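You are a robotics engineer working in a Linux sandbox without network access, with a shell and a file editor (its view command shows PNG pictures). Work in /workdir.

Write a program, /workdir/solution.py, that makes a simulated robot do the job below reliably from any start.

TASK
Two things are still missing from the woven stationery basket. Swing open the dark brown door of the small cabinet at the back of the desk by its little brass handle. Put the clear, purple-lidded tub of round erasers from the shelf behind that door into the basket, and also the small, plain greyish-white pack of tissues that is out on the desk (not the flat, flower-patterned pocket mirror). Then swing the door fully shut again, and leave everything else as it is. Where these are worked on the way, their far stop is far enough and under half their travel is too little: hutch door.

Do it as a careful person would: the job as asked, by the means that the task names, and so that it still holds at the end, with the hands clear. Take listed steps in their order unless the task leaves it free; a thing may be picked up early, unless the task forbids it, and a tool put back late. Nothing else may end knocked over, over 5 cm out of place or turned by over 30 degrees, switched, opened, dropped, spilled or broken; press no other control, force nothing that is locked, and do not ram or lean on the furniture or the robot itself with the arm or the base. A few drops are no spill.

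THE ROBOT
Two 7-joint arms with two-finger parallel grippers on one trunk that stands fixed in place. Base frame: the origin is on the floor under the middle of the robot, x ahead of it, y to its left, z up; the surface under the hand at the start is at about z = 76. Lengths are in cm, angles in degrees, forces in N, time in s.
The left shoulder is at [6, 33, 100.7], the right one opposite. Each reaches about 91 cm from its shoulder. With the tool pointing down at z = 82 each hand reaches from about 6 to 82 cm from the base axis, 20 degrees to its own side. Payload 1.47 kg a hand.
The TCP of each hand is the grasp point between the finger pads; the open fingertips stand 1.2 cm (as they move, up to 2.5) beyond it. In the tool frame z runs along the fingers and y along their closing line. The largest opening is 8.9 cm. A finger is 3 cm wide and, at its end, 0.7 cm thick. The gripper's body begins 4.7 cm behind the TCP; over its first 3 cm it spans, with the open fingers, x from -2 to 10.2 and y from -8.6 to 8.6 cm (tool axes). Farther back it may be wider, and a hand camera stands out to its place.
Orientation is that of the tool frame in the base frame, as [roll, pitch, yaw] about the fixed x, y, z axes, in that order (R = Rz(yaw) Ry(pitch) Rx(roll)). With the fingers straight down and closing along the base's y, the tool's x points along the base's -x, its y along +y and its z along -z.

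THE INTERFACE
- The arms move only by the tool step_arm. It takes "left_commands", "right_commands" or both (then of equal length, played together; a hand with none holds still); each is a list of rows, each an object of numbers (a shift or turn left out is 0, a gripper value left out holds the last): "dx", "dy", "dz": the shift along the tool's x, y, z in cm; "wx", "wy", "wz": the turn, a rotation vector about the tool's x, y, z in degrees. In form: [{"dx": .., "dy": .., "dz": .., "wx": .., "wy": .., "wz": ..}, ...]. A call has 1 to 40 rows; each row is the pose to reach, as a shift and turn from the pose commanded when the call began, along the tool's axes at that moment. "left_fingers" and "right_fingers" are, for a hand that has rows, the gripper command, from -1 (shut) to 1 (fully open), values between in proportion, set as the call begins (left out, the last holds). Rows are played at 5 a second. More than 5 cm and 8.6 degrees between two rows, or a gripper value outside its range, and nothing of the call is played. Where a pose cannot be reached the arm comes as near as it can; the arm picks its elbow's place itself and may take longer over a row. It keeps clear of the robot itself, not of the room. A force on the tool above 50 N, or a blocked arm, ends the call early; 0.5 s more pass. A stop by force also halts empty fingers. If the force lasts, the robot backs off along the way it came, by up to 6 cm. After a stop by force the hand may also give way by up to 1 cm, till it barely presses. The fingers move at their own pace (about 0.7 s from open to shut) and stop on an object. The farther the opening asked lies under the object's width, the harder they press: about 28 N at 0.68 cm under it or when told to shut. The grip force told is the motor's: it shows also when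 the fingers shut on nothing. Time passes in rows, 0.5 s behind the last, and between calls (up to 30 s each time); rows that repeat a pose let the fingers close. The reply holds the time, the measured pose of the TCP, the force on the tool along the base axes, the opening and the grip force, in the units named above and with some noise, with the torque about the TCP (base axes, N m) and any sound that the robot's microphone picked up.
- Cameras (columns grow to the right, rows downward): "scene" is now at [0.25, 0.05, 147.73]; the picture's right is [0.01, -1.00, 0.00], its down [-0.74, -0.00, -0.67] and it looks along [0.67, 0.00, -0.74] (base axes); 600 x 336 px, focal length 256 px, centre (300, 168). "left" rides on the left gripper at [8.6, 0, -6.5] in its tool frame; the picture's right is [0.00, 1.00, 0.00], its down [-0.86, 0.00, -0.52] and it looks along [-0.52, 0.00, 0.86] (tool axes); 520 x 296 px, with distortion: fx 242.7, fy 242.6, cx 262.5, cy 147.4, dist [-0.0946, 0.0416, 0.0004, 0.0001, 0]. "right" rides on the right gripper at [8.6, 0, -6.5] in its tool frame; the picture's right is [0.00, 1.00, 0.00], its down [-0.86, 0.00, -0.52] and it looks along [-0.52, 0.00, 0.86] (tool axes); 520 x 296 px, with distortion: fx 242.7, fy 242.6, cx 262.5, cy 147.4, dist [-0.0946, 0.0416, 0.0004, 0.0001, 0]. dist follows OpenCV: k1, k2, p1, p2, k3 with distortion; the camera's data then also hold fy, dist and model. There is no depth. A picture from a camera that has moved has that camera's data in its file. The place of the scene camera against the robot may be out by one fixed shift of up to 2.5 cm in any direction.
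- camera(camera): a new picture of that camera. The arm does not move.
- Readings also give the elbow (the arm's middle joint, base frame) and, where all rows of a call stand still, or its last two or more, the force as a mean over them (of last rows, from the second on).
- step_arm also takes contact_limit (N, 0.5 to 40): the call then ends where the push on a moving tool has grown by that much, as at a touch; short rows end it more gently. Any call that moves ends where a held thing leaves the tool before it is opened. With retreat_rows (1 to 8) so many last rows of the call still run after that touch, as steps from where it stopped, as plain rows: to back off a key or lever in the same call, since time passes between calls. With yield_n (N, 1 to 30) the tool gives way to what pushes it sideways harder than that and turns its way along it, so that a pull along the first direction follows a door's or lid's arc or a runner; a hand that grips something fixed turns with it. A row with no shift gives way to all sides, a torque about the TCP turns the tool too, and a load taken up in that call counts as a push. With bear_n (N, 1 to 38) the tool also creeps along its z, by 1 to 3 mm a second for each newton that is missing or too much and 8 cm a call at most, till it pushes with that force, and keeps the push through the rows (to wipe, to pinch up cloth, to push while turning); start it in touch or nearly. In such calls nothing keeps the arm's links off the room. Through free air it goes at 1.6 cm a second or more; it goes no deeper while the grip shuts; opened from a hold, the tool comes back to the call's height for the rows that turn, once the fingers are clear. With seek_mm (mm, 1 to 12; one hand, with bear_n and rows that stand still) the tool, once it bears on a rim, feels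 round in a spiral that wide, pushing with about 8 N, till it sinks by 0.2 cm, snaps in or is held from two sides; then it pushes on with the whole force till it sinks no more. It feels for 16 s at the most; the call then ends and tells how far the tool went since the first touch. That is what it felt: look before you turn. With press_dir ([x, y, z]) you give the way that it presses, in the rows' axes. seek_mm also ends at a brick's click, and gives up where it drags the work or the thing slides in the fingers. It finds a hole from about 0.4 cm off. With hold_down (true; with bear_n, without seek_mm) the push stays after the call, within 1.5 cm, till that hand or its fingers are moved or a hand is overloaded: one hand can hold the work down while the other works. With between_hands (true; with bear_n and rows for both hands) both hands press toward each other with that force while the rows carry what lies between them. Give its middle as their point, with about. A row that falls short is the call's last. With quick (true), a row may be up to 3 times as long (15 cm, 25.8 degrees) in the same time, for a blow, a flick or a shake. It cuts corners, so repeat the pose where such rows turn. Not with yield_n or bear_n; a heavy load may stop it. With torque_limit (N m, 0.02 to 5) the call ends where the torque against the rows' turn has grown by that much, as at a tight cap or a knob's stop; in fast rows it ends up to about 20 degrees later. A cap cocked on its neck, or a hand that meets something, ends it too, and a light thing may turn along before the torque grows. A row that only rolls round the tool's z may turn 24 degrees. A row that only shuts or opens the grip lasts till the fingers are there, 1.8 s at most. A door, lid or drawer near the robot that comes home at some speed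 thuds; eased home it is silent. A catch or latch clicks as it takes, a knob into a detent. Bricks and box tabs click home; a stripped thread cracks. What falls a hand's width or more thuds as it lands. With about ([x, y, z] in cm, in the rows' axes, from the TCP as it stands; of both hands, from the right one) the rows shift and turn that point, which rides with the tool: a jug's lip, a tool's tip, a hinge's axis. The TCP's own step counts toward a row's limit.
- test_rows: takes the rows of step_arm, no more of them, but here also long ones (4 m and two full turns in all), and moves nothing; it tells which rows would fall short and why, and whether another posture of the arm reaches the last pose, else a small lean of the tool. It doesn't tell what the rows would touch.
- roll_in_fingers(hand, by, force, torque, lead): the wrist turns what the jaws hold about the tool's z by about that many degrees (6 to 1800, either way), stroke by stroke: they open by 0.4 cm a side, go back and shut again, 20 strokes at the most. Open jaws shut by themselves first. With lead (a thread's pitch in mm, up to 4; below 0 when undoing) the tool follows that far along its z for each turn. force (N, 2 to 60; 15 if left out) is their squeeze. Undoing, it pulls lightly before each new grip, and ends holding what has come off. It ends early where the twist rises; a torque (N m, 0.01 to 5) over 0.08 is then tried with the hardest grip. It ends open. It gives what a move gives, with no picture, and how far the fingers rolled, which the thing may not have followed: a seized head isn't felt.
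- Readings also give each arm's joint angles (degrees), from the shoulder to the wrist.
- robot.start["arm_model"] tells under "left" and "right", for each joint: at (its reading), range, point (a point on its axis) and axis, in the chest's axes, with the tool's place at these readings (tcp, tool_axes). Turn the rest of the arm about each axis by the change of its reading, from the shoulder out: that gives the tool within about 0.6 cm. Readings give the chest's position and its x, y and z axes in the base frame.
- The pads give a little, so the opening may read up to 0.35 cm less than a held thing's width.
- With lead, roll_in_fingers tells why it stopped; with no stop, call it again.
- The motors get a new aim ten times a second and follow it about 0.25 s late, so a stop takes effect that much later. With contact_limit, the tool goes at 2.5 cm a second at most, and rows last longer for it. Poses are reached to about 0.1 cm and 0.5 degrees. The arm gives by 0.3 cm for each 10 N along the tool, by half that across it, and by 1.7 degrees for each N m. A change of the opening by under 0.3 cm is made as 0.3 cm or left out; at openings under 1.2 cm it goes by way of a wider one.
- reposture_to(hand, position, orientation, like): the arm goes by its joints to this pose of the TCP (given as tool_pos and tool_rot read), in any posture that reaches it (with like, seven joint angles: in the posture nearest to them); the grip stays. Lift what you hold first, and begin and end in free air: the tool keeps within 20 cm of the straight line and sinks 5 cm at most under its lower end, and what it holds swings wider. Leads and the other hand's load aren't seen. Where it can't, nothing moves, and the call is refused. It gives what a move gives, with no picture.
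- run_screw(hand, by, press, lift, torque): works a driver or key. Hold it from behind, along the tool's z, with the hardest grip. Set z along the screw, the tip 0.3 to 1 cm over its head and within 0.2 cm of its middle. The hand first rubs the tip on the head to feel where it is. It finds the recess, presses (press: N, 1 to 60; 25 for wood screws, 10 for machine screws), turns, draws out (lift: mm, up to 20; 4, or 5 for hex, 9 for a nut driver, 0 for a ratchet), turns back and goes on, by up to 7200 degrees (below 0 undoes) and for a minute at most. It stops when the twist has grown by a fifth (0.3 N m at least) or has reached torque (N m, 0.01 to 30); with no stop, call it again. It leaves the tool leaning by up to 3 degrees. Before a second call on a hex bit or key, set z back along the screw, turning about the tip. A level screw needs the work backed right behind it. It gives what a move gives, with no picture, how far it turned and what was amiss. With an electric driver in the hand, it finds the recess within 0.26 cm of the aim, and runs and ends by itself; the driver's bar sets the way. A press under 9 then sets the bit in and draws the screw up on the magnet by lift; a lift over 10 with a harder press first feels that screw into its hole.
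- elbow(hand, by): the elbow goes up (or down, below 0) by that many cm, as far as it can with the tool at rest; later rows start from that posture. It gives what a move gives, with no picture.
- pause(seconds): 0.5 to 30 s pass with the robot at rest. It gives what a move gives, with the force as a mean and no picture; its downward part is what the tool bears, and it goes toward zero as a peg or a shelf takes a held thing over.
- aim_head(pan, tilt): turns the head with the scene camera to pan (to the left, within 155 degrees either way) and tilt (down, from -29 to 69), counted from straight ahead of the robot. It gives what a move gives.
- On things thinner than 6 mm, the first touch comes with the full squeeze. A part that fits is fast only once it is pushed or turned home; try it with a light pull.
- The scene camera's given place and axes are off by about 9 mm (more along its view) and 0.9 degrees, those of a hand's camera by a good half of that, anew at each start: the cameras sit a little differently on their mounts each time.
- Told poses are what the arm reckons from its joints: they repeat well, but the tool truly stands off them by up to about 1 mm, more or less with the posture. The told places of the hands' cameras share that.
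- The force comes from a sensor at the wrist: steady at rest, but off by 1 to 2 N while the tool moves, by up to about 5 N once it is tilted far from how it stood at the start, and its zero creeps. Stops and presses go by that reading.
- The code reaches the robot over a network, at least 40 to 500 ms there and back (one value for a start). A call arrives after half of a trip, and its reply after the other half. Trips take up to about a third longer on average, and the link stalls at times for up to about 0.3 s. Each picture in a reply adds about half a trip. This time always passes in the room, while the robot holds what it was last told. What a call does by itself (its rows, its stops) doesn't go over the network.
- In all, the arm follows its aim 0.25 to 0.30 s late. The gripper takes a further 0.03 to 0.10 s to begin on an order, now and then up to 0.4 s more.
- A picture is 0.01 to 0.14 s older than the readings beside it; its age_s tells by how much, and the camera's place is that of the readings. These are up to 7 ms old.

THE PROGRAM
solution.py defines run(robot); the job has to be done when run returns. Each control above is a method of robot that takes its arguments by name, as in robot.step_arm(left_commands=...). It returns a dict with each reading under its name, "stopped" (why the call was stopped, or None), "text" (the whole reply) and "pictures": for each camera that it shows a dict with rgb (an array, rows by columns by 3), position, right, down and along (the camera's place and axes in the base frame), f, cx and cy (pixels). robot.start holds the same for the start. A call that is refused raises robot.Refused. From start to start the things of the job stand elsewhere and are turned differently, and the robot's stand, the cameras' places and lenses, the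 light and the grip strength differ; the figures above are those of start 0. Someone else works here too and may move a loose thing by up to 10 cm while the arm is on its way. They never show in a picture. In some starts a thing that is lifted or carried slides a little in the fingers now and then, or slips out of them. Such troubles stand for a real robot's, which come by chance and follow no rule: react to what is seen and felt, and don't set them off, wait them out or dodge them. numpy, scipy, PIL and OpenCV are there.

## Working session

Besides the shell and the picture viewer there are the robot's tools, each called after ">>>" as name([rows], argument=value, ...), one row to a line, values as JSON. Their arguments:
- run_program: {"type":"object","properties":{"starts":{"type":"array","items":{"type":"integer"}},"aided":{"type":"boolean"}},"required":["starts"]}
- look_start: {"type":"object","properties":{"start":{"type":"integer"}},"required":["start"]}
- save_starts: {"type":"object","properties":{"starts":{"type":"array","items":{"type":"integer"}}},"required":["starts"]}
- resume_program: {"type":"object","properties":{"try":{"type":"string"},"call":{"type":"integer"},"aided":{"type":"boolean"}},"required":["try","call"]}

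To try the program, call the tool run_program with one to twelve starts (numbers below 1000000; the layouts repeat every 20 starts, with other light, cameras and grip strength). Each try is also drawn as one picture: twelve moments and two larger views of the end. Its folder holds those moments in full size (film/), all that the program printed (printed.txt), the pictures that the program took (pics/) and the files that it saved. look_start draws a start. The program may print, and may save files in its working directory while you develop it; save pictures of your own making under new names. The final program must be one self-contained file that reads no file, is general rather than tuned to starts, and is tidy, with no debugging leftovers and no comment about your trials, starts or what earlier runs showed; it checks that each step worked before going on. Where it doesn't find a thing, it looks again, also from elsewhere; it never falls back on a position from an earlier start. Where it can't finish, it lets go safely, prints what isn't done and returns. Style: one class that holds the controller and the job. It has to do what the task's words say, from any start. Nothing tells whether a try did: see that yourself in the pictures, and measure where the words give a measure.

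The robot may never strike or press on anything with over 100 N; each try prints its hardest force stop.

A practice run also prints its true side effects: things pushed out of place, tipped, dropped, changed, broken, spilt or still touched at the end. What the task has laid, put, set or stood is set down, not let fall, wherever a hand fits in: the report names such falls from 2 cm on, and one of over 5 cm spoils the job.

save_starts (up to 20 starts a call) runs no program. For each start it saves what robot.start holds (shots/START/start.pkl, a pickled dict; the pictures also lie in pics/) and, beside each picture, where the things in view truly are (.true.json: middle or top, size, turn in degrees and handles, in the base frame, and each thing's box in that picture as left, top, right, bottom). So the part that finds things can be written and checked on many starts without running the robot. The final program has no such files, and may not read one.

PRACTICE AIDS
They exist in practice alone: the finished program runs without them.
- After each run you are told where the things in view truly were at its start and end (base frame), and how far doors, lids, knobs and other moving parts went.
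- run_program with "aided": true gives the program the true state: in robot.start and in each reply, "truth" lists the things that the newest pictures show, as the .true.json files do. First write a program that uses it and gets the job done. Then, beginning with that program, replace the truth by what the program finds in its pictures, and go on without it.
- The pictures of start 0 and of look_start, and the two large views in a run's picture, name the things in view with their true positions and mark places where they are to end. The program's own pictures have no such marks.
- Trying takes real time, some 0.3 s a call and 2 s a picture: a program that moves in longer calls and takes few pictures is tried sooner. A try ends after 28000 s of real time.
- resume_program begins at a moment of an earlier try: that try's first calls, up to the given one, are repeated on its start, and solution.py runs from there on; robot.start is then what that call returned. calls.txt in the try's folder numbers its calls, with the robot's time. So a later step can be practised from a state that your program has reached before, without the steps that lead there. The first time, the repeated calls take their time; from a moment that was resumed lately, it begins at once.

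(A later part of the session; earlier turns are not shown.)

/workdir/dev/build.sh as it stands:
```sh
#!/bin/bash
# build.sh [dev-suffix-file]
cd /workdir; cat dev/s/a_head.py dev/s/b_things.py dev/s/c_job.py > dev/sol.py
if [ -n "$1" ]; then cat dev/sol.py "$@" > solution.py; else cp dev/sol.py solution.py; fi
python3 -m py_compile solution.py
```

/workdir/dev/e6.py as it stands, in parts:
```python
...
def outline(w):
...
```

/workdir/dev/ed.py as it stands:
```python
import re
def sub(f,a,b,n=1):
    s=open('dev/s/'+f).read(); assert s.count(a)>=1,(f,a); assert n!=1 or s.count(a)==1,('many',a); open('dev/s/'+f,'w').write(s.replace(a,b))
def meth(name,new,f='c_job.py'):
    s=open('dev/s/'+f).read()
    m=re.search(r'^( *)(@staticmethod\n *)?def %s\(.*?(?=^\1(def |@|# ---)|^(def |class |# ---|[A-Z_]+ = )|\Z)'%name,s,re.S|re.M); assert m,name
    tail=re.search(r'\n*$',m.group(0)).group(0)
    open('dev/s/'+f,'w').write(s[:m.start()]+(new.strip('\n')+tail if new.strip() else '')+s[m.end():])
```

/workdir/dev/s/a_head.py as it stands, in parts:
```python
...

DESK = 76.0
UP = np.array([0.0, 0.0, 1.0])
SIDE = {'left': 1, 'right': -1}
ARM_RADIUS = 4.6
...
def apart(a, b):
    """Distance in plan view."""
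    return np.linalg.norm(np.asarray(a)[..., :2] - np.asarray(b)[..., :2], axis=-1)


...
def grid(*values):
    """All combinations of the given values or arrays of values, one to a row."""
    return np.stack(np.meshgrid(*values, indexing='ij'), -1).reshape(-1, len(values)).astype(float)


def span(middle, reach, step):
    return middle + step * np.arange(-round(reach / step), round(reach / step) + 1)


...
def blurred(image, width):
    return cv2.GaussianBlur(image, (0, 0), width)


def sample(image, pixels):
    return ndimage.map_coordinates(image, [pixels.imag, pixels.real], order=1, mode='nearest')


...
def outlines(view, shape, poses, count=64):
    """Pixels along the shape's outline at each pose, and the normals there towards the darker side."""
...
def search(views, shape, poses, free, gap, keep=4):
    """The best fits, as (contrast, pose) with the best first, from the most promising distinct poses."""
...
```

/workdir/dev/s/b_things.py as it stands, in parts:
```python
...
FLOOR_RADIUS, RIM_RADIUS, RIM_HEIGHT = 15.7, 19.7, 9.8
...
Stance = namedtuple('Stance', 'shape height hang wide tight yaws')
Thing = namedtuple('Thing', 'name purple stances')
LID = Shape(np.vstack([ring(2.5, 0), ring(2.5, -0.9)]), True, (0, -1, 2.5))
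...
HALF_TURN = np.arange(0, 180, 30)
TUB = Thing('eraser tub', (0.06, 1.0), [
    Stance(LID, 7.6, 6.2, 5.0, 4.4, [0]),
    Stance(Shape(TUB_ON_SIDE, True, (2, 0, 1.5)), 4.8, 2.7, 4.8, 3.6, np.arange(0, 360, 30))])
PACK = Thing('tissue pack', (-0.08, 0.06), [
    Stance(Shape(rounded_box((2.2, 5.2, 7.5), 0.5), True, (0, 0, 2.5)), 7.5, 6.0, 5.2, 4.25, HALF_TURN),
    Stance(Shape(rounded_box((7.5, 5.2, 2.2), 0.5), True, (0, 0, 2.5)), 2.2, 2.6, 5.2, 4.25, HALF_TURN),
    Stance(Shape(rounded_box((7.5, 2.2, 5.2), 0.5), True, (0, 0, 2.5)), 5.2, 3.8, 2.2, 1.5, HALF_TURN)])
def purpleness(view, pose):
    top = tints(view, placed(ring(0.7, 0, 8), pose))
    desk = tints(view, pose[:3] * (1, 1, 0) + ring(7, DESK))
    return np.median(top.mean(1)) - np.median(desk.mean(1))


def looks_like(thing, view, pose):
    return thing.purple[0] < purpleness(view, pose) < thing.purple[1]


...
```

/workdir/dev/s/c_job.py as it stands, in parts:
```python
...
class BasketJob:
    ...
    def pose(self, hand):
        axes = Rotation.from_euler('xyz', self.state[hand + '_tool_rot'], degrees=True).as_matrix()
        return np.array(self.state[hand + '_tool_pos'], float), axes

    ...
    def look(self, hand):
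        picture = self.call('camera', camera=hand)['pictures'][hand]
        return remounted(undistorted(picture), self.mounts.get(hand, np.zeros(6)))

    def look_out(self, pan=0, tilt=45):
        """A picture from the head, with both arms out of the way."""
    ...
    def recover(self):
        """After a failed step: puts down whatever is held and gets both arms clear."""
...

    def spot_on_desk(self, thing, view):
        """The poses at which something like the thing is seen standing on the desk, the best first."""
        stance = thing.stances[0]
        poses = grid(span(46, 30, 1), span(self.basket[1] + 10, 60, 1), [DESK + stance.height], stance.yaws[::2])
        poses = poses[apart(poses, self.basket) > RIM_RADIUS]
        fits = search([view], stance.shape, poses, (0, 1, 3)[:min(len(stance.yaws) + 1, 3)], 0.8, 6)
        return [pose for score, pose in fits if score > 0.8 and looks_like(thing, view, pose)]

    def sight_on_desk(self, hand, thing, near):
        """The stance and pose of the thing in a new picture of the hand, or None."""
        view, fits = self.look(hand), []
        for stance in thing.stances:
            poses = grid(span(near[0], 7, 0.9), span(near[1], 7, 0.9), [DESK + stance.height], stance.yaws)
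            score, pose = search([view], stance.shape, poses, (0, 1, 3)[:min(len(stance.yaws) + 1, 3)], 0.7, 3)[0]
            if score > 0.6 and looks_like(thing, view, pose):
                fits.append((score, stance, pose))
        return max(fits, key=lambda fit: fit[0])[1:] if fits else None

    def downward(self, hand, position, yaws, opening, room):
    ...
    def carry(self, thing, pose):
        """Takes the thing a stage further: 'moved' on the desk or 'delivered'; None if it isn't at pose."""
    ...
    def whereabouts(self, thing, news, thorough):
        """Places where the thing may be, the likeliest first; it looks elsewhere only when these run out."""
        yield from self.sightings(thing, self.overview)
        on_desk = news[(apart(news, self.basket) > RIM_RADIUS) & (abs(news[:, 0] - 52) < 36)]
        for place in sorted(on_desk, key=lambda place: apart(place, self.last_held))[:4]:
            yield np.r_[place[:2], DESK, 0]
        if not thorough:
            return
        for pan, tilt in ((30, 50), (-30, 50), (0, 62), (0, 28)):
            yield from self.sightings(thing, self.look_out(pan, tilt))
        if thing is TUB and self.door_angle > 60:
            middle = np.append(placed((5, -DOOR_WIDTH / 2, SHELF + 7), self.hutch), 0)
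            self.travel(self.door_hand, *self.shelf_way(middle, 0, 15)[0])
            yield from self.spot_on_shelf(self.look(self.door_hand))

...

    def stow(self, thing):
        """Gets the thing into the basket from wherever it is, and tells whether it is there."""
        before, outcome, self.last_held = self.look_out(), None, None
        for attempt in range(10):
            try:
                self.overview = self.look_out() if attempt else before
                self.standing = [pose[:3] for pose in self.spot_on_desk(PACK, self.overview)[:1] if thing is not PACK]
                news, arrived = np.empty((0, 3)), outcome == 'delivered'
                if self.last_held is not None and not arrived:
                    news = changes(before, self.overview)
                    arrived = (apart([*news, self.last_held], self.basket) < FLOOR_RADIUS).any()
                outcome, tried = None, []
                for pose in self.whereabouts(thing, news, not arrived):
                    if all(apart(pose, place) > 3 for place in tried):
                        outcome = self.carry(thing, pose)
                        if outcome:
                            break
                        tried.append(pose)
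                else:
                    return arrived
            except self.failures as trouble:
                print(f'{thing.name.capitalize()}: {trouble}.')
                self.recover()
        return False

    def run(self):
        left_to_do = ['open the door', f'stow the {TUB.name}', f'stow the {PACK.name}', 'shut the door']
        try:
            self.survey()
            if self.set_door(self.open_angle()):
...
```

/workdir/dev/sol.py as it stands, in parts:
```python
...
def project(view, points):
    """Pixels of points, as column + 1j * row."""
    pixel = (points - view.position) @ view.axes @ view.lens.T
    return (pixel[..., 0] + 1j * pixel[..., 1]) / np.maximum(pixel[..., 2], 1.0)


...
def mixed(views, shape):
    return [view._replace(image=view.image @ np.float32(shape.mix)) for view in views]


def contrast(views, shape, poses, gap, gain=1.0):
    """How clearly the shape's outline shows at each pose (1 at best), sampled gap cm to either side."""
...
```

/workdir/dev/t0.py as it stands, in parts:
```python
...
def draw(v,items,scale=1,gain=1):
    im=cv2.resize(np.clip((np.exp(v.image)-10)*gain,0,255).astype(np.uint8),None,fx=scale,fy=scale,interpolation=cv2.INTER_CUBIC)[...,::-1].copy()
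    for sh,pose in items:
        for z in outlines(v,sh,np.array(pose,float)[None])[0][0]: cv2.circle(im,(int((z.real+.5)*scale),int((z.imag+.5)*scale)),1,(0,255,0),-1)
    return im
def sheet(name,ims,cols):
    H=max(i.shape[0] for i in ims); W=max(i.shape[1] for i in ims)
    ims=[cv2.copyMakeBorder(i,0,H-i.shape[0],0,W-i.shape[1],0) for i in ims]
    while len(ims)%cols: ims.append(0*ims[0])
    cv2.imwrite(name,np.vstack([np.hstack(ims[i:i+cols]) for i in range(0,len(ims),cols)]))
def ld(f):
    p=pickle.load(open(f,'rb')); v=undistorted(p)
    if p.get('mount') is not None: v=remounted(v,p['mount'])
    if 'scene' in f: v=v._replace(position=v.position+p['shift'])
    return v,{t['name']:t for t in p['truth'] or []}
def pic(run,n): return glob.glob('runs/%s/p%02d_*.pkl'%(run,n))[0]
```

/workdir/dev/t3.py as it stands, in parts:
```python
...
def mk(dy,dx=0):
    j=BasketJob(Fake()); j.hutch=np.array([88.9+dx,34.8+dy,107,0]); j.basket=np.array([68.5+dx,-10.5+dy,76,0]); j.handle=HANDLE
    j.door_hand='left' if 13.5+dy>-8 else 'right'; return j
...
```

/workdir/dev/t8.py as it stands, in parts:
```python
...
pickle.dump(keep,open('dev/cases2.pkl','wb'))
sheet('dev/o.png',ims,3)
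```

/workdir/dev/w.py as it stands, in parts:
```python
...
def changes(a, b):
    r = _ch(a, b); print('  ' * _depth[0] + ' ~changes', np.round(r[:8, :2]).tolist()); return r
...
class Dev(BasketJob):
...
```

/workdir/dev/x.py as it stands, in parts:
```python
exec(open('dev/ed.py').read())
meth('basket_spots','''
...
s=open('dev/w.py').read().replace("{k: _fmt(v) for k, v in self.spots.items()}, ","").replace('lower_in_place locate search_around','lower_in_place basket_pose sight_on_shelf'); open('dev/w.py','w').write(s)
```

```bash
cd /workdir; python3 - <<'EOF'
exec(open('dev/ed.py').read())
sub('b_things.py',"Thing = namedtuple('Thing', 'name purple stances')","Thing = namedtuple('Thing', 'name purple spots stances')")
sub('b_things.py',"TUB = Thing('eraser tub', (0.06, 1.0), [","TUB = Thing('eraser tub', (0.05, 1.0), np.inf, [")
sub('b_things.py',"PACK = Thing('tissue pack', (-0.08, 0.06), [","PACK = Thing('tissue pack', (-0.08, 0.05), 0.09, [")
meth('looks_like','''
def spottiness(view, shape, pose):
    """How strongly small yellow spots, such as printed flowers, show inside the outline."""
    rim = outlines(view, shape, pose[None])[0][0]
    inside = rim.mean() + (rim - rim.mean()) * np.linspace(0.1, 0.75, 8)[:, None]
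    size = max(int(view.lens[0, 0] / np.linalg.norm(pose[:3] - view.position)), 3)
    spots = ndimage.white_tophat(blurred(view.image[..., 0] - view.image[..., 2], 0.8), size)
    return np.percentile(sample(spots, inside), 92)


def find(thing, stance, view, xs, ys, least, keep):
    """Fits of the thing resting on the desk in that stance, as (contrast above least, pose), the best first."""
    poses = grid(xs, ys, [DESK + stance.height], stance.yaws)
    fits = search([view], stance.shape, poses, (0, 1, 3) if len(stance.yaws) > 1 else (0, 1), 0.75, keep)
    return [(score - least, pose) for score, pose in fits
            if score > least and thing.purple[0] < purpleness(view, pose) < thing.purple[1]
            and spottiness(view, stance.shape, pose) < thing.spots]
''','b_things.py')
meth('spot_on_desk','''
    def on_desk(self, place):
        return DESK_FRONT < place[0] < self.hutch[0] and apart(place, self.basket) > RIM_RADIUS + 0.5

    def spot_on_desk(self, thing, view):
        """The poses at which something like the thing is seen standing on the desk, the best first."""
        fits = find(thing, thing.stances[0], view, span(48, 28, 1), span(self.basket[1] + 10, 60, 1), 0.8, 8)
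        return [pose for _, pose in fits if self.on_desk(pose)]
''')
meth('sight_on_desk','''
    def sight_on_desk(self, hand, thing, near):
        """The stance and pose of the thing in a new picture of the hand, or None."""
        view, fits = self.look(hand), []
        for stance in thing.stances:
            least = 0.5 if stance is thing.stances[0] else 0.66
            found = find(thing, stance, view, span(near[0], 7, 0.9), span(near[1], 7, 0.9), least, 3)
            fits += [(merit, stance, pose) for merit, pose in found if self.on_desk(pose)]
        return max(fits, key=lambda fit: fit[0])[1:] if fits else None
''')
sub('c_job.py',"""        on_desk = news[(apart(news, self.basket) > RIM_RADIUS) & (abs(news[:, 0] - 52) < 36)]
        for place in sorted(on_desk, key=lambda place: apart(place, self.last_held))[:4]:""","""        for place in sorted(filter(self.on_desk, news), key=lambda place: apart(place, self.last_held))[:4]:""")
sub('a_head.py',"DESK = 76.0\n","DESK = 76.0\nDESK_FRONT = 19.5\n")
EOF
dev/build.sh dev/w.py
cat > dev/t12.py <<'EOF'
exec(open('dev/t3.py').read().split("if __name__")[0])
import re
res=[]
for f in sorted(glob.glob('runs/019_start*/printed.txt')+glob.glob('runs/020_start*/printed.txt')):
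    run=f.split('/')[1]; txt=open(f).read(); b=np.array(eval(re.search(r'BASKET (\[.*?\])',txt).group(1)))
    j=mk(round((b[1]+10.5)/5)*5); j.basket=b
    for p in sorted(glob.glob('runs/%s/p*_scene.pkl'%run))[2::2]:
        v,t=ld(p)
        for thing,name in ((PACK,'mini tissue pack'),(TUB,'eraser tub')):
            t0=time.time(); r=j.spot_on_desk(thing,v); dt=time.time()-t0; T=t.get(name); there=T is not None and j.on_desk(T['centre'])
            ok=(len(r) and apart(r[0],T['centre'])<3) if there else True
            false=[x for x in r if not there or apart(x,T['centre'])>3]
            if not ok or false: print(p,name,T and T['centre'],r)
            if there and ok and thing is PACK: res.append((spottiness(v,thing.stances[0].shape,r[0]),dt))
print(np.sort(res,0)[-3:].tolist())
EOF
python3 dev/t12.py
```

```text
runs/019_start36/p16_scene.pkl mini tissue pack [34.7, -18.7, 79.7] []
[[0.019963787868618965, 1.4165163040161133], [0.030299777165055275, 1.4473304748535156], [0.03374199941754341, 1.487837553024292]]
```

```bash
cd /workdir; python3 - <<'EOF'
exec(open('dev/ed.py').read())
sub('b_things.py',"def find(thing, stance, view, xs, ys, least, keep):","def find(thing, stance, view, places, least, keep):")
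sub('b_things.py',"    poses = grid(xs, ys, [DESK + stance.height], stance.yaws)\n","    poses = np.vstack([np.c_[places, np.tile((DESK + stance.height, yaw), (len(places), 1))] for yaw in stance.yaws])\n")
meth('on_desk','''
    def on_desk(self, places):
        """Whether places are on the open desk, before the hutch and outside the basket."""
        return (places[..., 0] > DESK_FRONT) & (places[..., 0] < self.hutch[0]) & (apart(places, self.basket) > RIM_RADIUS)
''')
meth('spot_on_desk','''
    def spot_on_desk(self, thing, view):
        """The poses at which something like the thing is seen standing on the desk, the best first."""
        places = grid(span(48, 28, 1), span(self.basket[1] + 10, 60, 1))
        fits = find(thing, thing.stances[0], view, places[self.on_desk(places)], 0.8, 8)
        return [pose for _, pose in fits if self.on_desk(pose)]
''')
sub('c_job.py',"found = find(thing, stance, view, span(near[0], 7, 0.9), span(near[1], 7, 0.9), least, 3)","found = find(thing, stance, view, grid(span(near[0], 7, 0.9), span(near[1], 7, 0.9)), least, 3)")
sub('c_job.py',"sorted(filter(self.on_desk, news), key=","sorted(news[self.on_desk(news)], key=")
EOF
dev/build.sh dev/w.py; python3 dev/t12.py
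cat > dev/t13.py <<'EOF'
exec(open('dev/t3.py').read().split("if __name__")[0])
v,t=ld('runs/019_start36/p16_scene.pkl'); j=mk(-30); st=PACK.stances[0]
places = grid(span(48, 28, 1), span(j.basket[1] + 10, 60, 1)); places=places[j.on_desk(places)]
poses = np.vstack([np.c_[places, np.tile((DESK + st.height, yaw), (len(places), 1))] for yaw in st.yaws])
for sc,p in search([v],st.shape,poses,(0,1,3),.75,8): print(round(sc,2),p,purpleness(v,p).round(2),spottiness(v,st.shape,p))
EOF
python3 dev/t13.py
```

```text
0.95 [ 35.4 -18.   83.5 142.3] -0.02 0.029055962
0.75 [52.   6.6 83.5  1.3] -0.01 0.002205306
0.75 [ 52.    6.6  83.5 181.3] -0.01 0.0022024598
0.73 [74.3  5.5 83.5 40.7] -0.0 0.22430712
0.73 [74.3  5.5 83.5 40.6] -0.0 0.22614092
0.69 [61.4  6.4 83.5 -0.2] -0.01 0.0057233796
0.67 [52.1 10.5 83.5 -0.4] 0.0 0.004209888
0.58 [61.5 10.1 83.5 -5. ] -0.01 0.0069987546Traceback (most recent call last):
  File "/workdir/dev/t12.py", line 10, in <module>
    t0=time.time(); r=j.spot_on_desk(thing,v); dt=time.time()-t0; T=t.get(name); there=T is not None and j.on_desk(T['centre'])
                                                                                                         ~~~~~~~~~^^^^^^^^^^^^^
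  File "<string>", line 990, in on_desk
TypeError: list indices must be integers or slices, not tuple
```

```bash
cd /workdir; sed -i "s/j.on_desk(T\['centre'\])/j.on_desk(np.array(T['centre']))/" dev/t12.py
python3 - <<'EOF'
exec(open('dev/ed.py').read())
meth('stow','''
    def stow(self, thing):
        """Gets the thing into the basket from wherever it is, and tells whether it is there."""
        before, outcome, self.last_held = self.look_out(), None, None
        for attempt in range(10):
            try:
                self.overview = self.look_out() if attempt else before
                news, arrived = np.empty((0, 3)), False
                if self.last_held is not None:
                    news = changes(before, self.overview)
                    seen = (apart(news, self.basket) < RIM_RADIUS).any()
                    if outcome == 'delivered' and seen:
                        return True
                    arrived = seen or apart(self.last_held, self.basket) < FLOOR_RADIUS
                self.standing = [pose[:3] for pose in self.spot_on_desk(PACK, self.overview)[:1]] if thing is TUB else []
                outcome, tried = None, []
                for pose in self.whereabouts(thing, news, not arrived):
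                    if all(apart(pose, place) > 3 for place in tried):
                        outcome = self.carry(thing, pose)
                        if outcome:
                            break
                        tried.append(pose)
                else:
                    return arrived
            except self.failures as trouble:
                print(f'{thing.name.capitalize()}: {trouble}.')
                self.recover()
        return False
''')
EOF
cat > dev/drop.py <<'EOF'

_play = Dev.play
def _dropping(self, hand, start, poses, opening=None, touch=None):
    if not hasattr(self, 'rng'):
        self.rng = np.random.default_rng(int(abs(self.robot.start['pictures']['scene']['rgb'].astype(int).sum())))
        self.todo = [self.rng.choice(['shelf', 'tub']), 'pack']
    load = self.loads[hand]
    if load is not None and len(poses) > 10 and touch is None and opening is None:
        kind = 'pack' if load.height == 7.5 else 'shelf' if load.hang == 4.5 else 'tub'
        ok = [k for k, (p, a) in enumerate(poses[:-2]) if k > 0 and p[0] < 62 and apart(p, self.basket) > 24]
        if kind in self.todo and ok:
            self.todo.remove(kind); k = self.rng.choice(ok)
            print('FORCED DROP', kind, poses[k][0])
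            _play(self, hand, start, poses[:k])
            return _play(self, hand, self.pose(hand), poses[k:k + 3], 8.0)
    return _play(self, hand, start, poses, opening, touch)
Dev.play = _dropping
EOF
dev/build.sh dev/w.py dev/drop.py; python3 dev/t12.py
```

```text
runs/019_start36/p16_scene.pkl mini tissue pack [34.7, -18.7, 79.7] []
[[0.019963787868618965, 1.3514909744262695], [0.030299777165055275, 1.3798673152923584], [0.03374199941754341, 1.400031566619873]]
```

>>> run_program(starts=[60,61,62,65,69,73], aided=true)

```text
start 60: the program ran to its end; ended at 408 s after 198 calls; force stops 0; side effects: none; picture: runs/021_start60/film.png
truly, at the start (base frame, cm): hutch door middle [89.6, 21.0, 104.5], turned to 0.0 degrees (shut 0.0, open 100.0); woven basket middle [68.3, -10.6, 80.9], turned -90.0 degrees; mini tissue pack middle [35.7, 10.6, 79.7], turned -75.0 degrees
truly, at the end (base frame, cm): hutch door middle [89.6, 21.0, 104.5], turned to 0.0 degrees (shut 0.0, open 100.0); eraser tub middle [61.7, -22.7, 80.5], turned 125.0 degrees; woven basket middle [68.3, -10.6, 80.9], turned -90.0 degrees; mini tissue pack middle [44.6, -15.6, 77.1], turned -13.0 degrees
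truly, parts that move: hutch door turns from 0 (shut) to 100 (open) degrees: 0 at the start, 0 to 98.6 on the way, 0 at the end; tomato gift tag turns from -40 (shut) to 40 (open) degrees: -0 at the start, -0 to -0 on the way, -0 at the end; tie-dye memo pad cover turns from 0 (shut) to 190 (open) degrees: -0 at the start, -0 to -0 on the way, -0 at the end; biscuit clip lever turns from 0 (shut) to 16 (open) degrees: -0 at the start, -0 to -0 on the way, -0 at the end; lemon print bag clip lever turns from 0 (shut) to 20 (open) degrees: -0 at the start, -0 to -0 on the way, -0 at the end; grey floral bag clip lever turns from 0 (shut) to 20 (open) degrees: -0 at the start, -0 to -0 on the way, -0 at the end; correction tape supply reel turns from 0 (shut) to 360 (open) degrees: -0 at the start, -0 to -0 on the way, -0 at the end; blue pocket notebook cover turns from 0 (shut) to 175 (open) degrees: -0 at the start, -0 to -0 on the way, -0 at the end

start 61: the program ran to its end; ended at 498 s after 214 calls; force stops 0; side effects: none; picture: runs/021_start61/film.png
truly, at the start (base frame, cm): hutch door middle [89.6, 11.1, 104.5], turned to 0.0 degrees (shut 0.0, open 100.0); woven basket middle [68.3, -20.5, 80.9], turned -90.0 degrees; mini tissue pack middle [42.4, -0.1, 79.7], turned 3.0 degrees
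truly, at the end (base frame, cm): hutch door middle [89.6, 11.1, 104.5], turned to 0.0 degrees (shut 0.0, open 100.0); eraser tub middle [61.3, -32.4, 80.5], turned 151.0 degrees; woven basket middle [68.3, -20.5, 80.9], turned -90.0 degrees; mini tissue pack middle [70.1, -27.7, 79.2], turned -101.0 degrees
truly, parts that move: hutch door turns from 0 (shut) to 100 (open) degrees: 0 at the start, 0 to 98.6 on the way, 0 at the end; lemon print bag clip lever turns from 0 (shut) to 20 (open) degrees: -0 at the start, -0 to -0 on the way, -0 at the end; tomato gift tag turns from -40 (shut) to 40 (open) degrees: -0 at the start, -0 to -0 on the way, -0 at the end; correction tape supply reel turns from 0 (shut) to 360 (open) degrees: -0 at the start, -0 to -0 on the way, -0 at the end; biscuit clip lever turns from 0 (shut) to 16 (open) degrees: -0 at the start, -0 to -0 on the way, -0 at the end; grey floral bag clip lever turns from 0 (shut) to 20 (open) degrees: -0 at the start, -0 to -0 on the way, -0 at the end; blue pocket notebook cover turns from 0 (shut) to 175 (open) degrees: -0 at the start, -0 to -0 on the way, -0 at the end; rainbow pocket notebook cover turns from 0 (shut) to 175 (open) degrees: -0 at the start, -0 to -0 on the way, -0 at the end

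start 62: the program ran to its end; ended at 408 s after 184 calls; force stops 0; side effects: tissue pack was dropped, not set down; mini tissue pack was let fall 16 cm into its place; picture: runs/021_start62/film.png
truly, at the start (base frame, cm): hutch door middle [89.6, 11.0, 104.5], turned to 0.0 degrees (shut 0.0, open 100.0); woven basket middle [68.3, -20.6, 80.9], turned -90.0 degrees; mini tissue pack middle [35.1, -0.5, 79.7], turned -116.0 degrees
truly, at the end (base frame, cm): hutch door middle [89.6, 11.0, 104.5], turned to 0.0 degrees (shut 0.0, open 100.0); eraser tub middle [61.7, -32.3, 80.5], turned 149.0 degrees; woven basket middle [68.3, -20.6, 80.9], turned -90.0 degrees; mini tissue pack middle [51.6, -6.1, 80.7], turned 121.0 degrees
truly, parts that move: hutch door turns from 0 (shut) to 100 (open) degrees: 0 at the start, 0 to 98.7 on the way, 0 at the end; tomato gift tag turns from -40 (shut) to 40 (open) degrees: -0 at the start, -0 to -0 on the way, -0 at the end; lemon print bag clip lever turns from 0 (shut) to 20 (open) degrees: -0 at the start, -0 to -0 on the way, -0 at the end; biscuit clip lever turns from 0 (shut) to 16 (open) degrees: -0 at the start, -0 to -0 on the way, -0 at the end; grey floral bag clip lever turns from 0 (shut) to 20 (open) degrees: -0 at the start, -0 to -0 on the way, -0 at the end; correction tape supply reel turns from 0 (shut) to 360 (open) degrees: -0 at the start, -0 to -0 on the way, 0 at the end; blue pocket notebook cover turns from 0 (shut) to 175 (open) degrees: -0 at the start, -0 to -0 on the way, -0 at the end; rainbow pocket notebook cover turns from 0 (shut) to 175 (open) degrees: -0 at the start, -0 to -0 on the way, -0 at the end

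start 65: the program ran to its end; ended at 672 s after 329 calls; force stops 0; side effects: tissue pack was dropped, not set down; mini tissue pack was let fall 16 cm into its place; picture: runs/021_start65/film.png
truly, at the start (base frame, cm): hutch door middle [89.6, 26.0, 104.5], turned to 0.0 degrees (shut 0.0, open 100.0); woven basket middle [68.3, -5.6, 80.9], turned -90.0 degrees; mini tissue pack middle [36.2, 14.0, 79.7], turned -48.0 degrees; lemon print bag clip lever middle [57.7, -1.8, 78.1], turned to -0.0 degrees (shut 0.0, open 20.0); long marker cap middle [57.1, -11.8, 77.5], turned 83.0 degrees; grey floral bag clip lever middle [57.0, 1.8, 78.1], turned to -0.0 degrees (shut 0.0, open 20.0)
truly, at the end (base frame, cm): hutch door middle [89.6, 26.0, 104.5], turned to 0.0 degrees (shut 0.0, open 100.0); eraser tub middle [45.5, 14.5, 78.3], turned -127.0 degrees; woven basket middle [68.3, -5.6, 80.9], turned -90.0 degrees; mini tissue pack middle [43.5, -0.9, 77.1], turned -173.0 degrees
truly, parts that move: hutch door turns from 0 (shut) to 100 (open) degrees: 0 at the start, 0 to 98.5 on the way, 0 at the end; lemon print bag clip lever turns from 0 (shut) to 20 (open) degrees: -0 at the start, -0 to -0 on the way, -0 at the end; grey floral bag clip lever turns from 0 (shut) to 20 (open) degrees: -0 at the start, -0 to -0 on the way, -0 at the end; tomato gift tag turns from -40 (shut) to 40 (open) degrees: -0 at the start, -0 to -0 on the way, -0 at the end; biscuit clip lever turns from 0 (shut) to 16 (open) degrees: -0 at the start, -0 to -0 on the way, -0 at the end; correction tape supply reel turns from 0 (shut) to 360 (open) degrees: -0 at the start, -0 to -0 on the way, -0 at the end; blue pocket notebook cover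 turns from 0 (shut) to 175 (open) degrees: -0 at the start, -0 to -0 on the way, -0 at the end; rainbow pocket notebook cover turns from 0 (shut) to 175 (open) degrees: -0 at the start, -0 to -0 on the way, -0 at the end

start 69: the program ran to its end; ended at 342 s after 166 calls; force stops 0; side effects: none; picture: runs/021_start69/film.png
truly, at the start (base frame, cm): hutch door middle [89.6, -9.0, 104.5], turned to 0.0 degrees (shut 0.0, open 100.0); woven basket middle [68.3, -40.6, 80.9], turned -90.0 degrees; mini tissue pack middle [41.5, -20.3, 79.7], turned -159.0 degrees; cream note card middle [54.0, 9.0, 76.1], turned -90.0 degrees
truly, at the end (base frame, cm): hutch door middle [89.6, -9.0, 104.5], turned to 0.0 degrees (shut 0.0, open 100.0); eraser tub middle [61.7, -53.2, 80.5], turned 133.0 degrees; woven basket middle [68.3, -40.6, 80.9], turned -90.0 degrees; mini tissue pack middle [69.2, -48.7, 79.2], turned -90.0 degrees
truly, parts that move: hutch door turns from 0 (shut) to 100 (open) degrees: 0 at the start, 0 to 86.3 on the way, 0 at the end; tomato gift tag turns from -40 (shut) to 40 (open) degrees: -0 at the start, -0 to -0 on the way, -0 at the end; tie-dye memo pad cover turns from 0 (shut) to 190 (open) degrees: -0 at the start, -0 to -0 on the way, -0 at the end; lemon print bag clip lever turns from 0 (shut) to 20 (open) degrees: -0 at the start, -0 to -0 on the way, -0 at the end; biscuit clip lever turns from 0 (shut) to 16 (open) degrees: -0 at the start, -0 to -0 on the way, -0 at the end; grey floral bag clip lever turns from 0 (shut) to 20 (open) degrees: -0 at the start, -0 to -0 on the way, -0 at the end; correction tape supply reel turns from 0 (shut) to 360 (open) degrees: -0 at the start, -0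 to -0 on the way, 0 at the end; correction tape takeup reel turns from 0 (shut) to 360 (open) degrees: -0 at the start, -0 to -0 on the way, 0 at the end

start 73: the program ran to its end; ended at 507 s after 209 calls; force stops 0; side effects: none; picture: runs/021_start73/film.png
truly, at the start (base frame, cm): hutch door middle [89.6, 21.0, 104.5], turned to 0.0 degrees (shut 0.0, open 100.0); woven basket middle [68.3, -10.6, 80.9], turned -90.0 degrees; mini tissue pack middle [44.7, 10.6, 79.7], turned 145.0 degrees
truly, at the end (base frame, cm): hutch door middle [89.6, 21.0, 104.5], turned to 0.0 degrees (shut 0.0, open 100.0); eraser tub middle [62.4, -22.2, 80.5], turned 147.0 degrees; woven basket middle [68.3, -10.6, 80.9], turned -90.0 degrees; mini tissue pack middle [69.1, -18.6, 79.2], turned 80.0 degrees
truly, parts that move: hutch door turns from 0 (shut) to 100 (open) degrees: 0 at the start, 0 to 99 on the way, 0 at the end; tomato gift tag turns from -40 (shut) to 40 (open) degrees: -0 at the start, -0 to -0 on the way, -0 at the end; tie-dye memo pad cover turns from 0 (shut) to 190 (open) degrees: -0 at the start, -0 to -0 on the way, -0 at the end; biscuit clip lever turns from 0 (shut) to 16 (open) degrees: -0 at the start, -0 to -0 on the way, -0 at the end; lemon print bag clip lever turns from 0 (shut) to 20 (open) degrees: -0 at the start, -0 to -0 on the way, -0 at the end; grey floral bag clip lever turns from 0 (shut) to 20 (open) degrees: -0 at the start, -0 to -0 on the way, -0 at the end; correction tape supply reel turns from 0 (shut) to 360 (open) degrees: -0 at the start, -0 to -0 on the way, -0 at the end; blue pocket notebook cover turns from 0 (shut) to 175 (open) degrees: -0 at the start, -0 to -0 on the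 way, -0 at the end
```

```bash
cd /workdir; for s in 60 62; do echo == $s; sed -n '/FORCED DROP pack/,$p' runs/021_start$s/printed.txt | grep -vE '^ *>|^ *$' | cut -c1-200 | head -40; done; echo == 65;  sed -n '/FORCED DROP/,$p' runs/021_start65/printed.txt | grep -vE '^ *>|^ *$' | cut -c1-200 | head -70; grep -h -A3 FORCED runs/021_start*/printed.txt | grep FORCED
```

```text
== 60
FORCED DROP pack [40.7  8.8 96.7]
      !! put_in_basket RuntimeError('the right hand lost what it held')
    !! carry RuntimeError('the right hand lost what it held')
Tissue pack: the right hand lost what it held.
  recover()
   #pic 31 scene door[75.3, 36.2, 104.5]/98.6 tub[61.7, -22.7, 80.5]/125.0 basket[68.3, -10.6, 80.9]/-90.0 pack[44.6, -15.6, 77.1]/-13.0
   ~changes [[44.0, -16.0], [37.0, 10.0], [19.0, -36.0], [16.0, -38.0], [18.0, -43.0], [16.0, -51.0], [71.0, -102.0]]
  spot_on_desk(tissue pack,view)
     ~search 35850 ((0.63,[51.97, 4.99, 83.5, 141.18]),(0.62,[60.78, 35.93, 83.5, -0.44]),(0.60,[72.44, 34.56, 83.5, 7.14])) 1.2s
  = spot_on_desk ()
  carry(tissue pack,[36.61, 10.46, 76.0, 0.0])
    pick(tissue pack,[36.61, 10.46, 76.0, 0.0])
      sight_on_desk(right,tissue pack,[36.61, 10.46, 76.0, 0.0])
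         #pic 32 right door[75.3, 36.2, 104.5]/98.6 tub[61.7, -22.7, 80.5]/125.0 basket[68.3, -10.6, 80.9]/-90.0 pack[44.6, -15.6, 77.1]/-13.0
         ~search 1734 ((0.21,[40.16, 6.11, 83.5, 100.49]),(0.16,[36.9, 3.59, 83.5, 9.13]),(0.15,[39.53, 11.88, 83.5, 169.5])) 0.1s
         ~search 1734 ((0.17,[35.0, 8.35, 78.2, 155.65]),(0.16,[36.96, 9.09, 78.2, 56.54]),(0.15,[35.08, 4.61, 78.2, 155.55])) 0.1s
         ~search 1734 ((0.21,[33.86, 7.72, 81.2, 81.85]),(0.19,[40.24, 6.53, 81.2, 35.27]),(0.14,[36.51, 10.7, 81.2, 33.95])) 0.1s
  carry(tissue pack,[43.93, -15.51, 76.0, 0.0])
    pick(tissue pack,[43.93, -15.51, 76.0, 0.0])
      sight_on_desk(right,tissue pack,[43.93, -15.51, 76.0, 0.0])
         #pic 33 right door[75.3, 36.2, 104.5]/98.6 tub[61.7, -22.7, 80.5]/125.0 basket[68.3, -10.6, 80.9]/-90.0 pack[44.6, -15.6, 77.1]/-13.0
         ~search 1734 ((0.67,[45.16, -14.87, 83.5, -13.49]),(0.67,[45.16, -14.87, 83.5, 166.5]),(0.67,[45.16, -14.87, 83.5, 166.5])) 0.2s
         ~purple -0.01
         ~purple -0.01
         ~purple -0.01
         ~search 1734 ((0.94,[44.59, -15.62, 78.2, 76.66]),(0.94,[44.59, -15.62, 78.2, 76.66]),(0.36,[45.94, -14.73, 78.2, -12.34])) 0.1s
         ~purple -0.01
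         ~purple -0.01
         ~search 1734 ((0.46,[46.02, -15.35, 81.2, 81.54]),(0.32,[46.12, -13.19, 81.2, 47.65]),(0.31,[44.42, -12.79, 81.2, 130.6])) 0.1s
      = sight_on_desk (stance2.2,[44.59, -15.62, 78.2, 76.66])
  carry(tissue pack,[70.85, -102.1, 76.0, 0.0])
    pick(tissue pack,[70.85, -102.1, 76.0, 0.0])
   #pic 34 scene door[75.3, 36.2, 104.5]/98.6 tub[61.7, -22.7, 80.5]/125.0 basket[68.3, -10.6, 80.9]/-90.0 pack[44.6, -15.6, 77.1]/-13.0
  spot_on_desk(tissue pack,view)
     ~search 35850 ((0.62,[60.33, 36.29, 83.5, -0.25]),(0.62,[70.56, 49.74, 83.5, 22.96]),(0.61,[60.3, 38.31, 83.5, 0.27])) 1.2s
  = spot_on_desk ()
   #pic 35 scene door[75.3, 36.2, 104.5]/98.6 tub[61.7, -22.7, 80.5]/125.0 basket[68.3, -10.6, 80.9]/-90.0 pack[44.6, -15.6, 77.1]/-13.0
  spot_on_desk(tissue pack,view)
     ~search 35850 ((0.61,[50.84, 35.63, 83.5, -0.09]),(0.59,[42.81, -16.71, 83.5, 166.83]),(0.59,[42.75, -16.75, 83.5, -18.38])) 1.0s
  = spot_on_desk ()
== 62
FORCED DROP pack [45.5 -3.6 99.9]
      !! put_in_basket RuntimeError('the right hand lost what it held')
    !! carry RuntimeError('the right hand lost what it held')
Tissue pack: the right hand lost what it held.
  recover()
   #pic 28 scene door[75.3, 26.2, 104.5]/98.6 tub[61.7, -32.3, 80.5]/149.0 basket[68.3, -20.6, 80.9]/-90.0 pack[51.6, -6.1, 80.7]/121.0
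   ~changes [[18.0, -40.0], [36.0, -1.0], [54.0, -6.0], [13.0, -55.0], [13.0, -24.0]]
  spot_on_desk(tissue pack,view)
     ~search 35742 ((0.85,[52.94, -6.72, 83.5, 45.08]),(0.67,[60.87, 26.17, 83.5, 4.39]),(0.65,[73.46, 26.1, 83.5, 89.81])) 1.1s
     ~purple 0.00
  = spot_on_desk ([52.94, -6.72, 83.5, 45.08])
  carry(tissue pack,[52.94, -6.72, 83.5, 45.08])
    pick(tissue pack,[52.94, -6.72, 83.5, 45.08])
      sight_on_desk(right,tissue pack,[52.94, -6.72, 83.5, 45.08])
         #pic 29 right door[75.3, 26.2, 104.5]/98.6 tub[61.7, -32.3, 80.5]/149.0 basket[68.3, -20.6, 80.9]/-90.0 pack[51.6, -6.1, 80.7]/121.0
         ~search 1734 ((0.77,[51.42, -6.43, 83.5, 25.89]),(0.65,[55.84, -2.2, 83.5, 49.33]),(0.55,[58.07, -14.33, 83.5, 98.63])) 0.1s
         ~purple -0.01
         ~purple -0.02
         ~purple -0.01
         ~search 1734 ((0.62,[50.13, -6.7, 78.2, 121.21]),(0.51,[56.44, -12.5, 78.2, 27.04]),(0.39,[49.68, -8.29, 78.2, 31.46])) 0.1s
         ~search 1734 ((0.47,[50.69, -7.61, 81.2, 120.53]),(0.47,[50.67, -6.89, 81.2, 147.41]),(0.46,[54.36, -2.46, 81.2, 164.42])) 0.1s
      = sight_on_desk (stance7.5,[51.42, -6.43, 83.5, 25.89])
  carry(tissue pack,[36.37, -0.58, 76.0, 0.0])
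    pick(tissue pack,[36.37, -0.58, 76.0, 0.0])
      sight_on_desk(right,tissue pack,[36.37, -0.58, 76.0, 0.0])
         #pic 30 right door[75.3, 26.2, 104.5]/98.6 tub[61.7, -32.3, 80.5]/149.0 basket[68.3, -20.6, 80.9]/-90.0 pack[51.6, -6.1, 80.7]/121.0
         ~search 1734 ((0.36,[27.63, 7.61, 83.5, 0.5]),(0.17,[40.04, -3.35, 83.5, 143.11]),(0.11,[35.51, -1.45, 83.5, 4.27])) 0.1s
         ~search 1734 ((0.15,[35.19, -6.6, 78.2, 119.73]),(0.12,[39.98, -4.5, 78.2, 67.01]),(0.08,[36.4, -1.11, 78.2, 1.91])) 0.1s
         ~search 1734 ((0.21,[34.89, -2.47, 81.2, 62.78]),(0.20,[28.52, -6.16, 81.2, 8.34]),(0.09,[36.46, -5.26, 81.2, 128.21])) 0.1s
   #pic 31 scene door[75.3, 26.2, 104.5]/98.6 tub[61.7, -32.3, 80.5]/149.0 basket[68.3, -20.6, 80.9]/-90.0 pack[51.6, -6.1, 80.7]/121.0
  spot_on_desk(tissue pack,view)
     ~search 35742 ((0.80,[53.53, -6.75, 83.5, 46.99]),(0.65,[51.76, 26.22, 83.5, 2.49]),(0.65,[51.74, 26.22, 83.5, 182.5])) 1.2s
     ~purple 0.00
  = spot_on_desk ([53.53, -6.75, 83.5, 46.99])
   #pic 32 scene door[75.3, 26.2, 104.5]/98.6 tub[61.7, -32.3, 80.5]/149.0 basket[68.3, -20.6, 80.9]/-90.0 pack[51.6, -6.1, 80.7]/121.0
  spot_on_desk(tissue pack,view)
     ~search 35742 ((0.82,[52.39, -6.53, 83.5, 46.67]),(0.69,[76.12, -1.11, 83.5, 91.4]),(0.61,[50.91, 26.45, 83.5, 1.14])) 1.1s
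     ~purple -0.00
  = spot_on_desk ([52.39, -6.53, 83.5, 46.67])
   #pic 33 scene door[75.3, 26.2, 104.5]/98.6 tub[61.7, -32.3, 80.5]/149.0 basket[68.3, -20.6, 80.9]/-90.0 pack[51.6, -6.1, 80.7]/121.0
== 65
FORCED DROP shelf [47.5  8.2 98.5]
        !! set_on_desk RuntimeError('the left hand lost what it held')
      !! fetch_from_shelf RuntimeError('the left hand lost what it held')
    !! carry RuntimeError('the left hand lost what it held')
Eraser tub: the left hand lost what it held.
  recover()
   #pic 21 scene door[75.3, 41.2, 104.5]/98.5 tub[45.5, 14.4, 78.3]/-130.0 basket[68.3, -5.6, 80.9]/-90.0 pack[36.2, 14.0, 79.7]/-48.0
   ~changes [[45.0, 14.0], [93.0, 113.0], [132.0, 39.0]]
  spot_on_desk(tissue pack,view)
     ~search 35952 ((0.97,[36.28, 13.96, 83.5, 41.45]),(0.97,[36.28, 13.96, 83.5, 41.46]),(0.74,[72.82, 14.03, 83.5, 100.31])) 1.2s
     ~purple -0.01
     ~purple -0.01
  = spot_on_desk ([36.28, 13.96, 83.5, 41.45],[36.28, 13.96, 83.5, 41.46])
  spot_on_shelf(view)
     ~search 638 ((0.25,[104.96, 15.33, 101.06, 0.0]),(0.22,[107.65, 15.85, 101.06, 0.0])) 0.0s
  = spot_on_shelf ()
  spot_on_desk(eraser tub,view)
     ~search 5992 ((0.68,[50.33, 10.39, 83.6, 0.0]),(0.65,[34.65, 13.28, 83.6, 0.0]),(0.64,[48.82, 8.57, 83.6, 0.0])) 0.2s
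  = spot_on_desk ()
  carry(eraser tub,[44.54, 14.48, 76.0, 0.0])
    pick(eraser tub,[44.54, 14.48, 76.0, 0.0])
      sight_on_desk(right,eraser tub,[44.54, 14.48, 76.0, 0.0])
         #pic 22 right door[75.3, 41.2, 104.5]/98.5 tub[45.5, 14.4, 78.3]/-130.0 basket[68.3, -5.6, 80.9]/-90.0 pack[36.2, 14.0, 79.7]/-48.0
         ~search 289 ((0.42,[38.11, 14.44, 83.6, 0.0]),(0.35,[45.18, 15.62, 83.6, 0.0]),(0.23,[42.82, 19.42, 83.6, 0.0])) 0.0s
         ~search 3468 ((0.64,[45.21, 14.56, 80.8, 146.16]),(0.55,[42.55, 14.15, 80.8, 49.93]),(0.52,[44.76, 14.94, 80.8, 313.17])) 0.2s
   #pic 23 scene door[75.3, 41.2, 104.5]/98.5 tub[45.5, 14.4, 78.3]/-130.0 basket[68.3, -5.6, 80.9]/-90.0 pack[36.2, 14.0, 79.7]/-48.0
  spot_on_shelf(view)
     ~search 638 ((0.30,[107.21, 14.53, 101.06, 0.0]),(0.14,[92.18, 23.48, 101.06, 0.0])) 0.0s
  = spot_on_shelf ()
  spot_on_desk(eraser tub,view)
     ~search 5992 ((0.69,[50.16, 11.03, 83.6, 0.0]),(0.65,[41.06, 15.47, 83.6, 0.0]),(0.65,[48.59, 9.16, 83.6, 0.0])) 0.2s
  = spot_on_desk ()
   #pic 24 scene door[75.3, 41.2, 104.5]/98.5 tub[45.5, 14.4, 78.3]/-130.0 basket[68.3, -5.6, 80.9]/-90.0 pack[36.2, 14.0, 79.7]/-48.0
  spot_on_shelf(view)
     ~search 638 ((0.24,[103.72, 16.09, 101.06, 0.0]),(0.22,[99.01, 15.21, 101.06, 0.0])) 0.0s
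  = spot_on_shelf ()
  spot_on_desk(eraser tub,view)
     ~search 5992 ((0.63,[48.31, 8.03, 83.6, 0.0]),(0.61,[49.7, 9.64, 83.6, 0.0]),(0.56,[71.62, 36.79, 83.6, 0.0])) 0.2s
  = spot_on_desk ()
   #pic 25 scene door[75.3, 41.2, 104.5]/98.5 tub[45.5, 14.4, 78.3]/-130.0 basket[68.3, -5.6, 80.9]/-90.0 pack[36.2, 14.0, 79.7]/-48.0
  spot_on_shelf(view)
     ~search 638 ((0.37,[109.6, 20.2, 101.06, 0.0]),(0.26,[89.2, 23.43, 101.06, 0.0])) 0.1s
  = spot_on_shelf ()
  spot_on_desk(eraser tub,view)
     ~search 5992 ((0.67,[49.81, 10.45, 83.6, 0.0]),(0.65,[48.33, 8.71, 83.6, 0.0]),(0.57,[34.75, 13.55, 83.6, 0.0])) 0.2s
  = spot_on_desk ()
   #pic 26 scene door[75.3, 41.2, 104.5]/98.5 tub[45.5, 14.4, 78.3]/-130.0 basket[68.3, -5.6, 80.9]/-90.0 pack[36.2, 14.0, 79.7]/-48.0
  spot_on_shelf(view)
     ~search 638 ((0.55,[109.39, 13.21, 101.06, 0.0]),(0.29,[107.8, 18.66, 101.06, 0.0])) 0.0s
  = spot_on_shelf ()
  spot_on_desk(eraser tub,view)
     ~search 5992 ((0.66,[50.83, 10.39, 83.6, 0.0]),(0.58,[49.3, 8.53, 83.6, 0.0]),(0.56,[72.87, 37.22, 83.6, 0.0])) 0.2s
  = spot_on_desk ()
Eraser tub: a pose is out of reach of the left arm.
  recover()
   #pic 27 scene door[75.3, 41.2, 104.5]/98.5 tub[45.5, 14.4, 78.3]/-130.0 basket[68.3, -5.6, 80.9]/-90.0 pack[36.2, 14.0, 79.7]/-48.0
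   ~changes [[44.0, 14.0], [130.0, 39.0], [93.0, 113.0], [198.0, 7.0], [102.0, -120.0], [87.0, -106.0], [147.0, -1.0], [199.0, 35.0]]
  spot_on_desk(tissue pack,view)
     ~search 35952 ((0.97,[36.26, 13.96, 83.5, 41.45]),(0.97,[36.26, 13.96, 83.5, 41.45]),(0.64,[73.33, 40.05, 83.5, 65.71])) 1.2s
     ~purple -0.02
     ~purple -0.02
  = spot_on_desk ([36.26, 13.96, 83.5, 41.45],[36.26, 13.96, 83.5, 41.45])
  spot_on_shelf(view)
     ~search 638 ((0.26,[104.03, 15.12, 101.06, 0.0]),(0.22,[107.12, 15.82, 101.06, 0.0])) 0.0s
  = spot_on_shelf ()
  spot_on_desk(eraser tub,view)
     ~search 5992 ((0.67,[50.31, 10.41, 83.6, 0.0]),(0.64,[48.8, 8.61, 83.6, 0.0]),(0.64,[34.57, 13.28, 83.6, 0.0])) 0.2s
  = spot_on_desk ()
  carry(eraser tub,[44.47, 14.41, 76.0, 0.0])
    pick(eraser tub,[44.47, 14.41, 76.0, 0.0])
FORCED DROP tub [44.9 -0.8 96.7]
FORCED DROP pack [40.7  8.8 96.7]
FORCED DROP tub [ 44.7 -10.7  96.8]
FORCED DROP pack [49.5 -3.4 97.1]
FORCED DROP pack [45.5 -3.6 99.9]
FORCED DROP shelf [47.5  8.2 98.5]
FORCED DROP pack [42.9 11.7 96.4]
FORCED DROP pack [ 45.8 -21.3  98.1]
FORCED DROP tub [45.3 -0.9 96.5]
FORCED DROP pack [50.9  6.6 96.3]
```

```bash
cd /workdir; cat > dev/t13.py <<'EOF'
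exec(open('dev/t3.py').read().split("if __name__")[0])
v,t=ld('runs/019_start36/p16_scene.pkl'); j=mk(-30); st=PACK.stances[0]; j.basket=np.array([68.69, -41.82, 76.0, 0.0])
places = grid(span(48, 28, 1), span(j.basket[1] + 10, 60, 1)); places=places[j.on_desk(places)]
poses = np.vstack([np.c_[places, np.tile((DESK + st.height, yaw), (len(places), 1))] for yaw in st.yaws])
for sc,p in search([v],st.shape,poses,(0,1,3),.75,8): print(round(sc,2),p,purpleness(v,p).round(2),spottiness(v,st.shape,p))
m=mixed([v],st.shape); s=contrast(m,st.shape,poses,.75); o=np.argsort(-s)[:6]; print(np.c_[s[o],poses[o]].round(2).tolist())
ims=[]
for run,n in (('021_start65',22),):
    v,t=ld(pic(run,n)); T=t['eraser tub']; print(T)
    px=project(v,np.array(T['centre'])); x,y=int(px.real),int(px.imag)
    for items in ([],[(TUB.stances[1].shape,[45.21, 14.56, 80.8, 146.16])]):
        ims.append(draw(v,items,4,1.3)[max(4*y-200,0):4*y+200,4*x-250:4*x+250])
    v,t=ld(pic(run,n-1)); px=project(v,np.array(T['centre'])); x,y=int(px.real),int(px.imag); ims.append(draw(v,[],5,1.5)[5*y-200:5*y+200,5*x-250:5*x+250])
sheet('dev/o.png',ims,3)
EOF
python3 dev/t13.py; grep -h -A12 'FORCED DROP tub' runs/021_start*/printed.txt | grep '#pic'
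```

```text
0.75 [52.   6.5 83.5  1.3] -0.01 0.002199733
0.75 [ 52.1   6.6  83.5 175.4] -0.01 0.0017748006
0.69 [61.4  6.4 83.5 -0.2] -0.01 0.005713859
0.67 [52.1 10.5 83.5 -0.5] 0.0 0.004210134
0.61 [ 73.2   5.3  83.5 154.6] -0.01 0.3539269
0.6 [ 35.9 -18.3  83.5 165.5] 0.01 0.032164108
0.6 [ 35.9 -18.3  83.5 -14.4] 0.01 0.032169066
0.56 [61.1 10.4 83.5 14.3] -0.01 0.007783311
[[0.9, 36.0, -17.82, 83.5, 150.0], [0.89, 35.0, -17.82, 83.5, 150.0], [0.8, 36.0, -17.82, 83.5, 120.0], [0.77, 52.0, 7.18, 83.5, 0.0], [0.75, 62.0, 6.18, 83.5, 0.0], [0.75, 52.0, 6.18, 83.5, 0.0]]
{'name': 'eraser tub', 'centre': [45.5, 14.4, 78.3], 'size': [4.8, 4.7, 7.2], 'yaw': -130.0, 'tilt': 87, 'foot_top_z': [74.8, 81.8]}
   #pic 23 scene door[75.3, 36.2, 104.5]/98.6 tub[43.7, 1.3, 79.6]/-85.0 basket[68.3, -10.6, 80.9]/-90.0 pack[35.7, 10.6, 79.7]/-75.0
   #pic 23 scene door[75.3, 26.2, 104.5]/98.6 tub[44.7, -10.1, 79.6]/-89.0 basket[68.3, -20.5, 80.9]/-90.0 pack[42.4, -0.1, 79.7]/3.0
   #pic 23 scene door[75.3, 36.3, 104.5]/98.9 tub[44.6, -0.6, 79.6]/-93.0 basket[68.3, -10.6, 80.9]/-90.0 pack[44.7, 10.6, 79.7]/145.0
```

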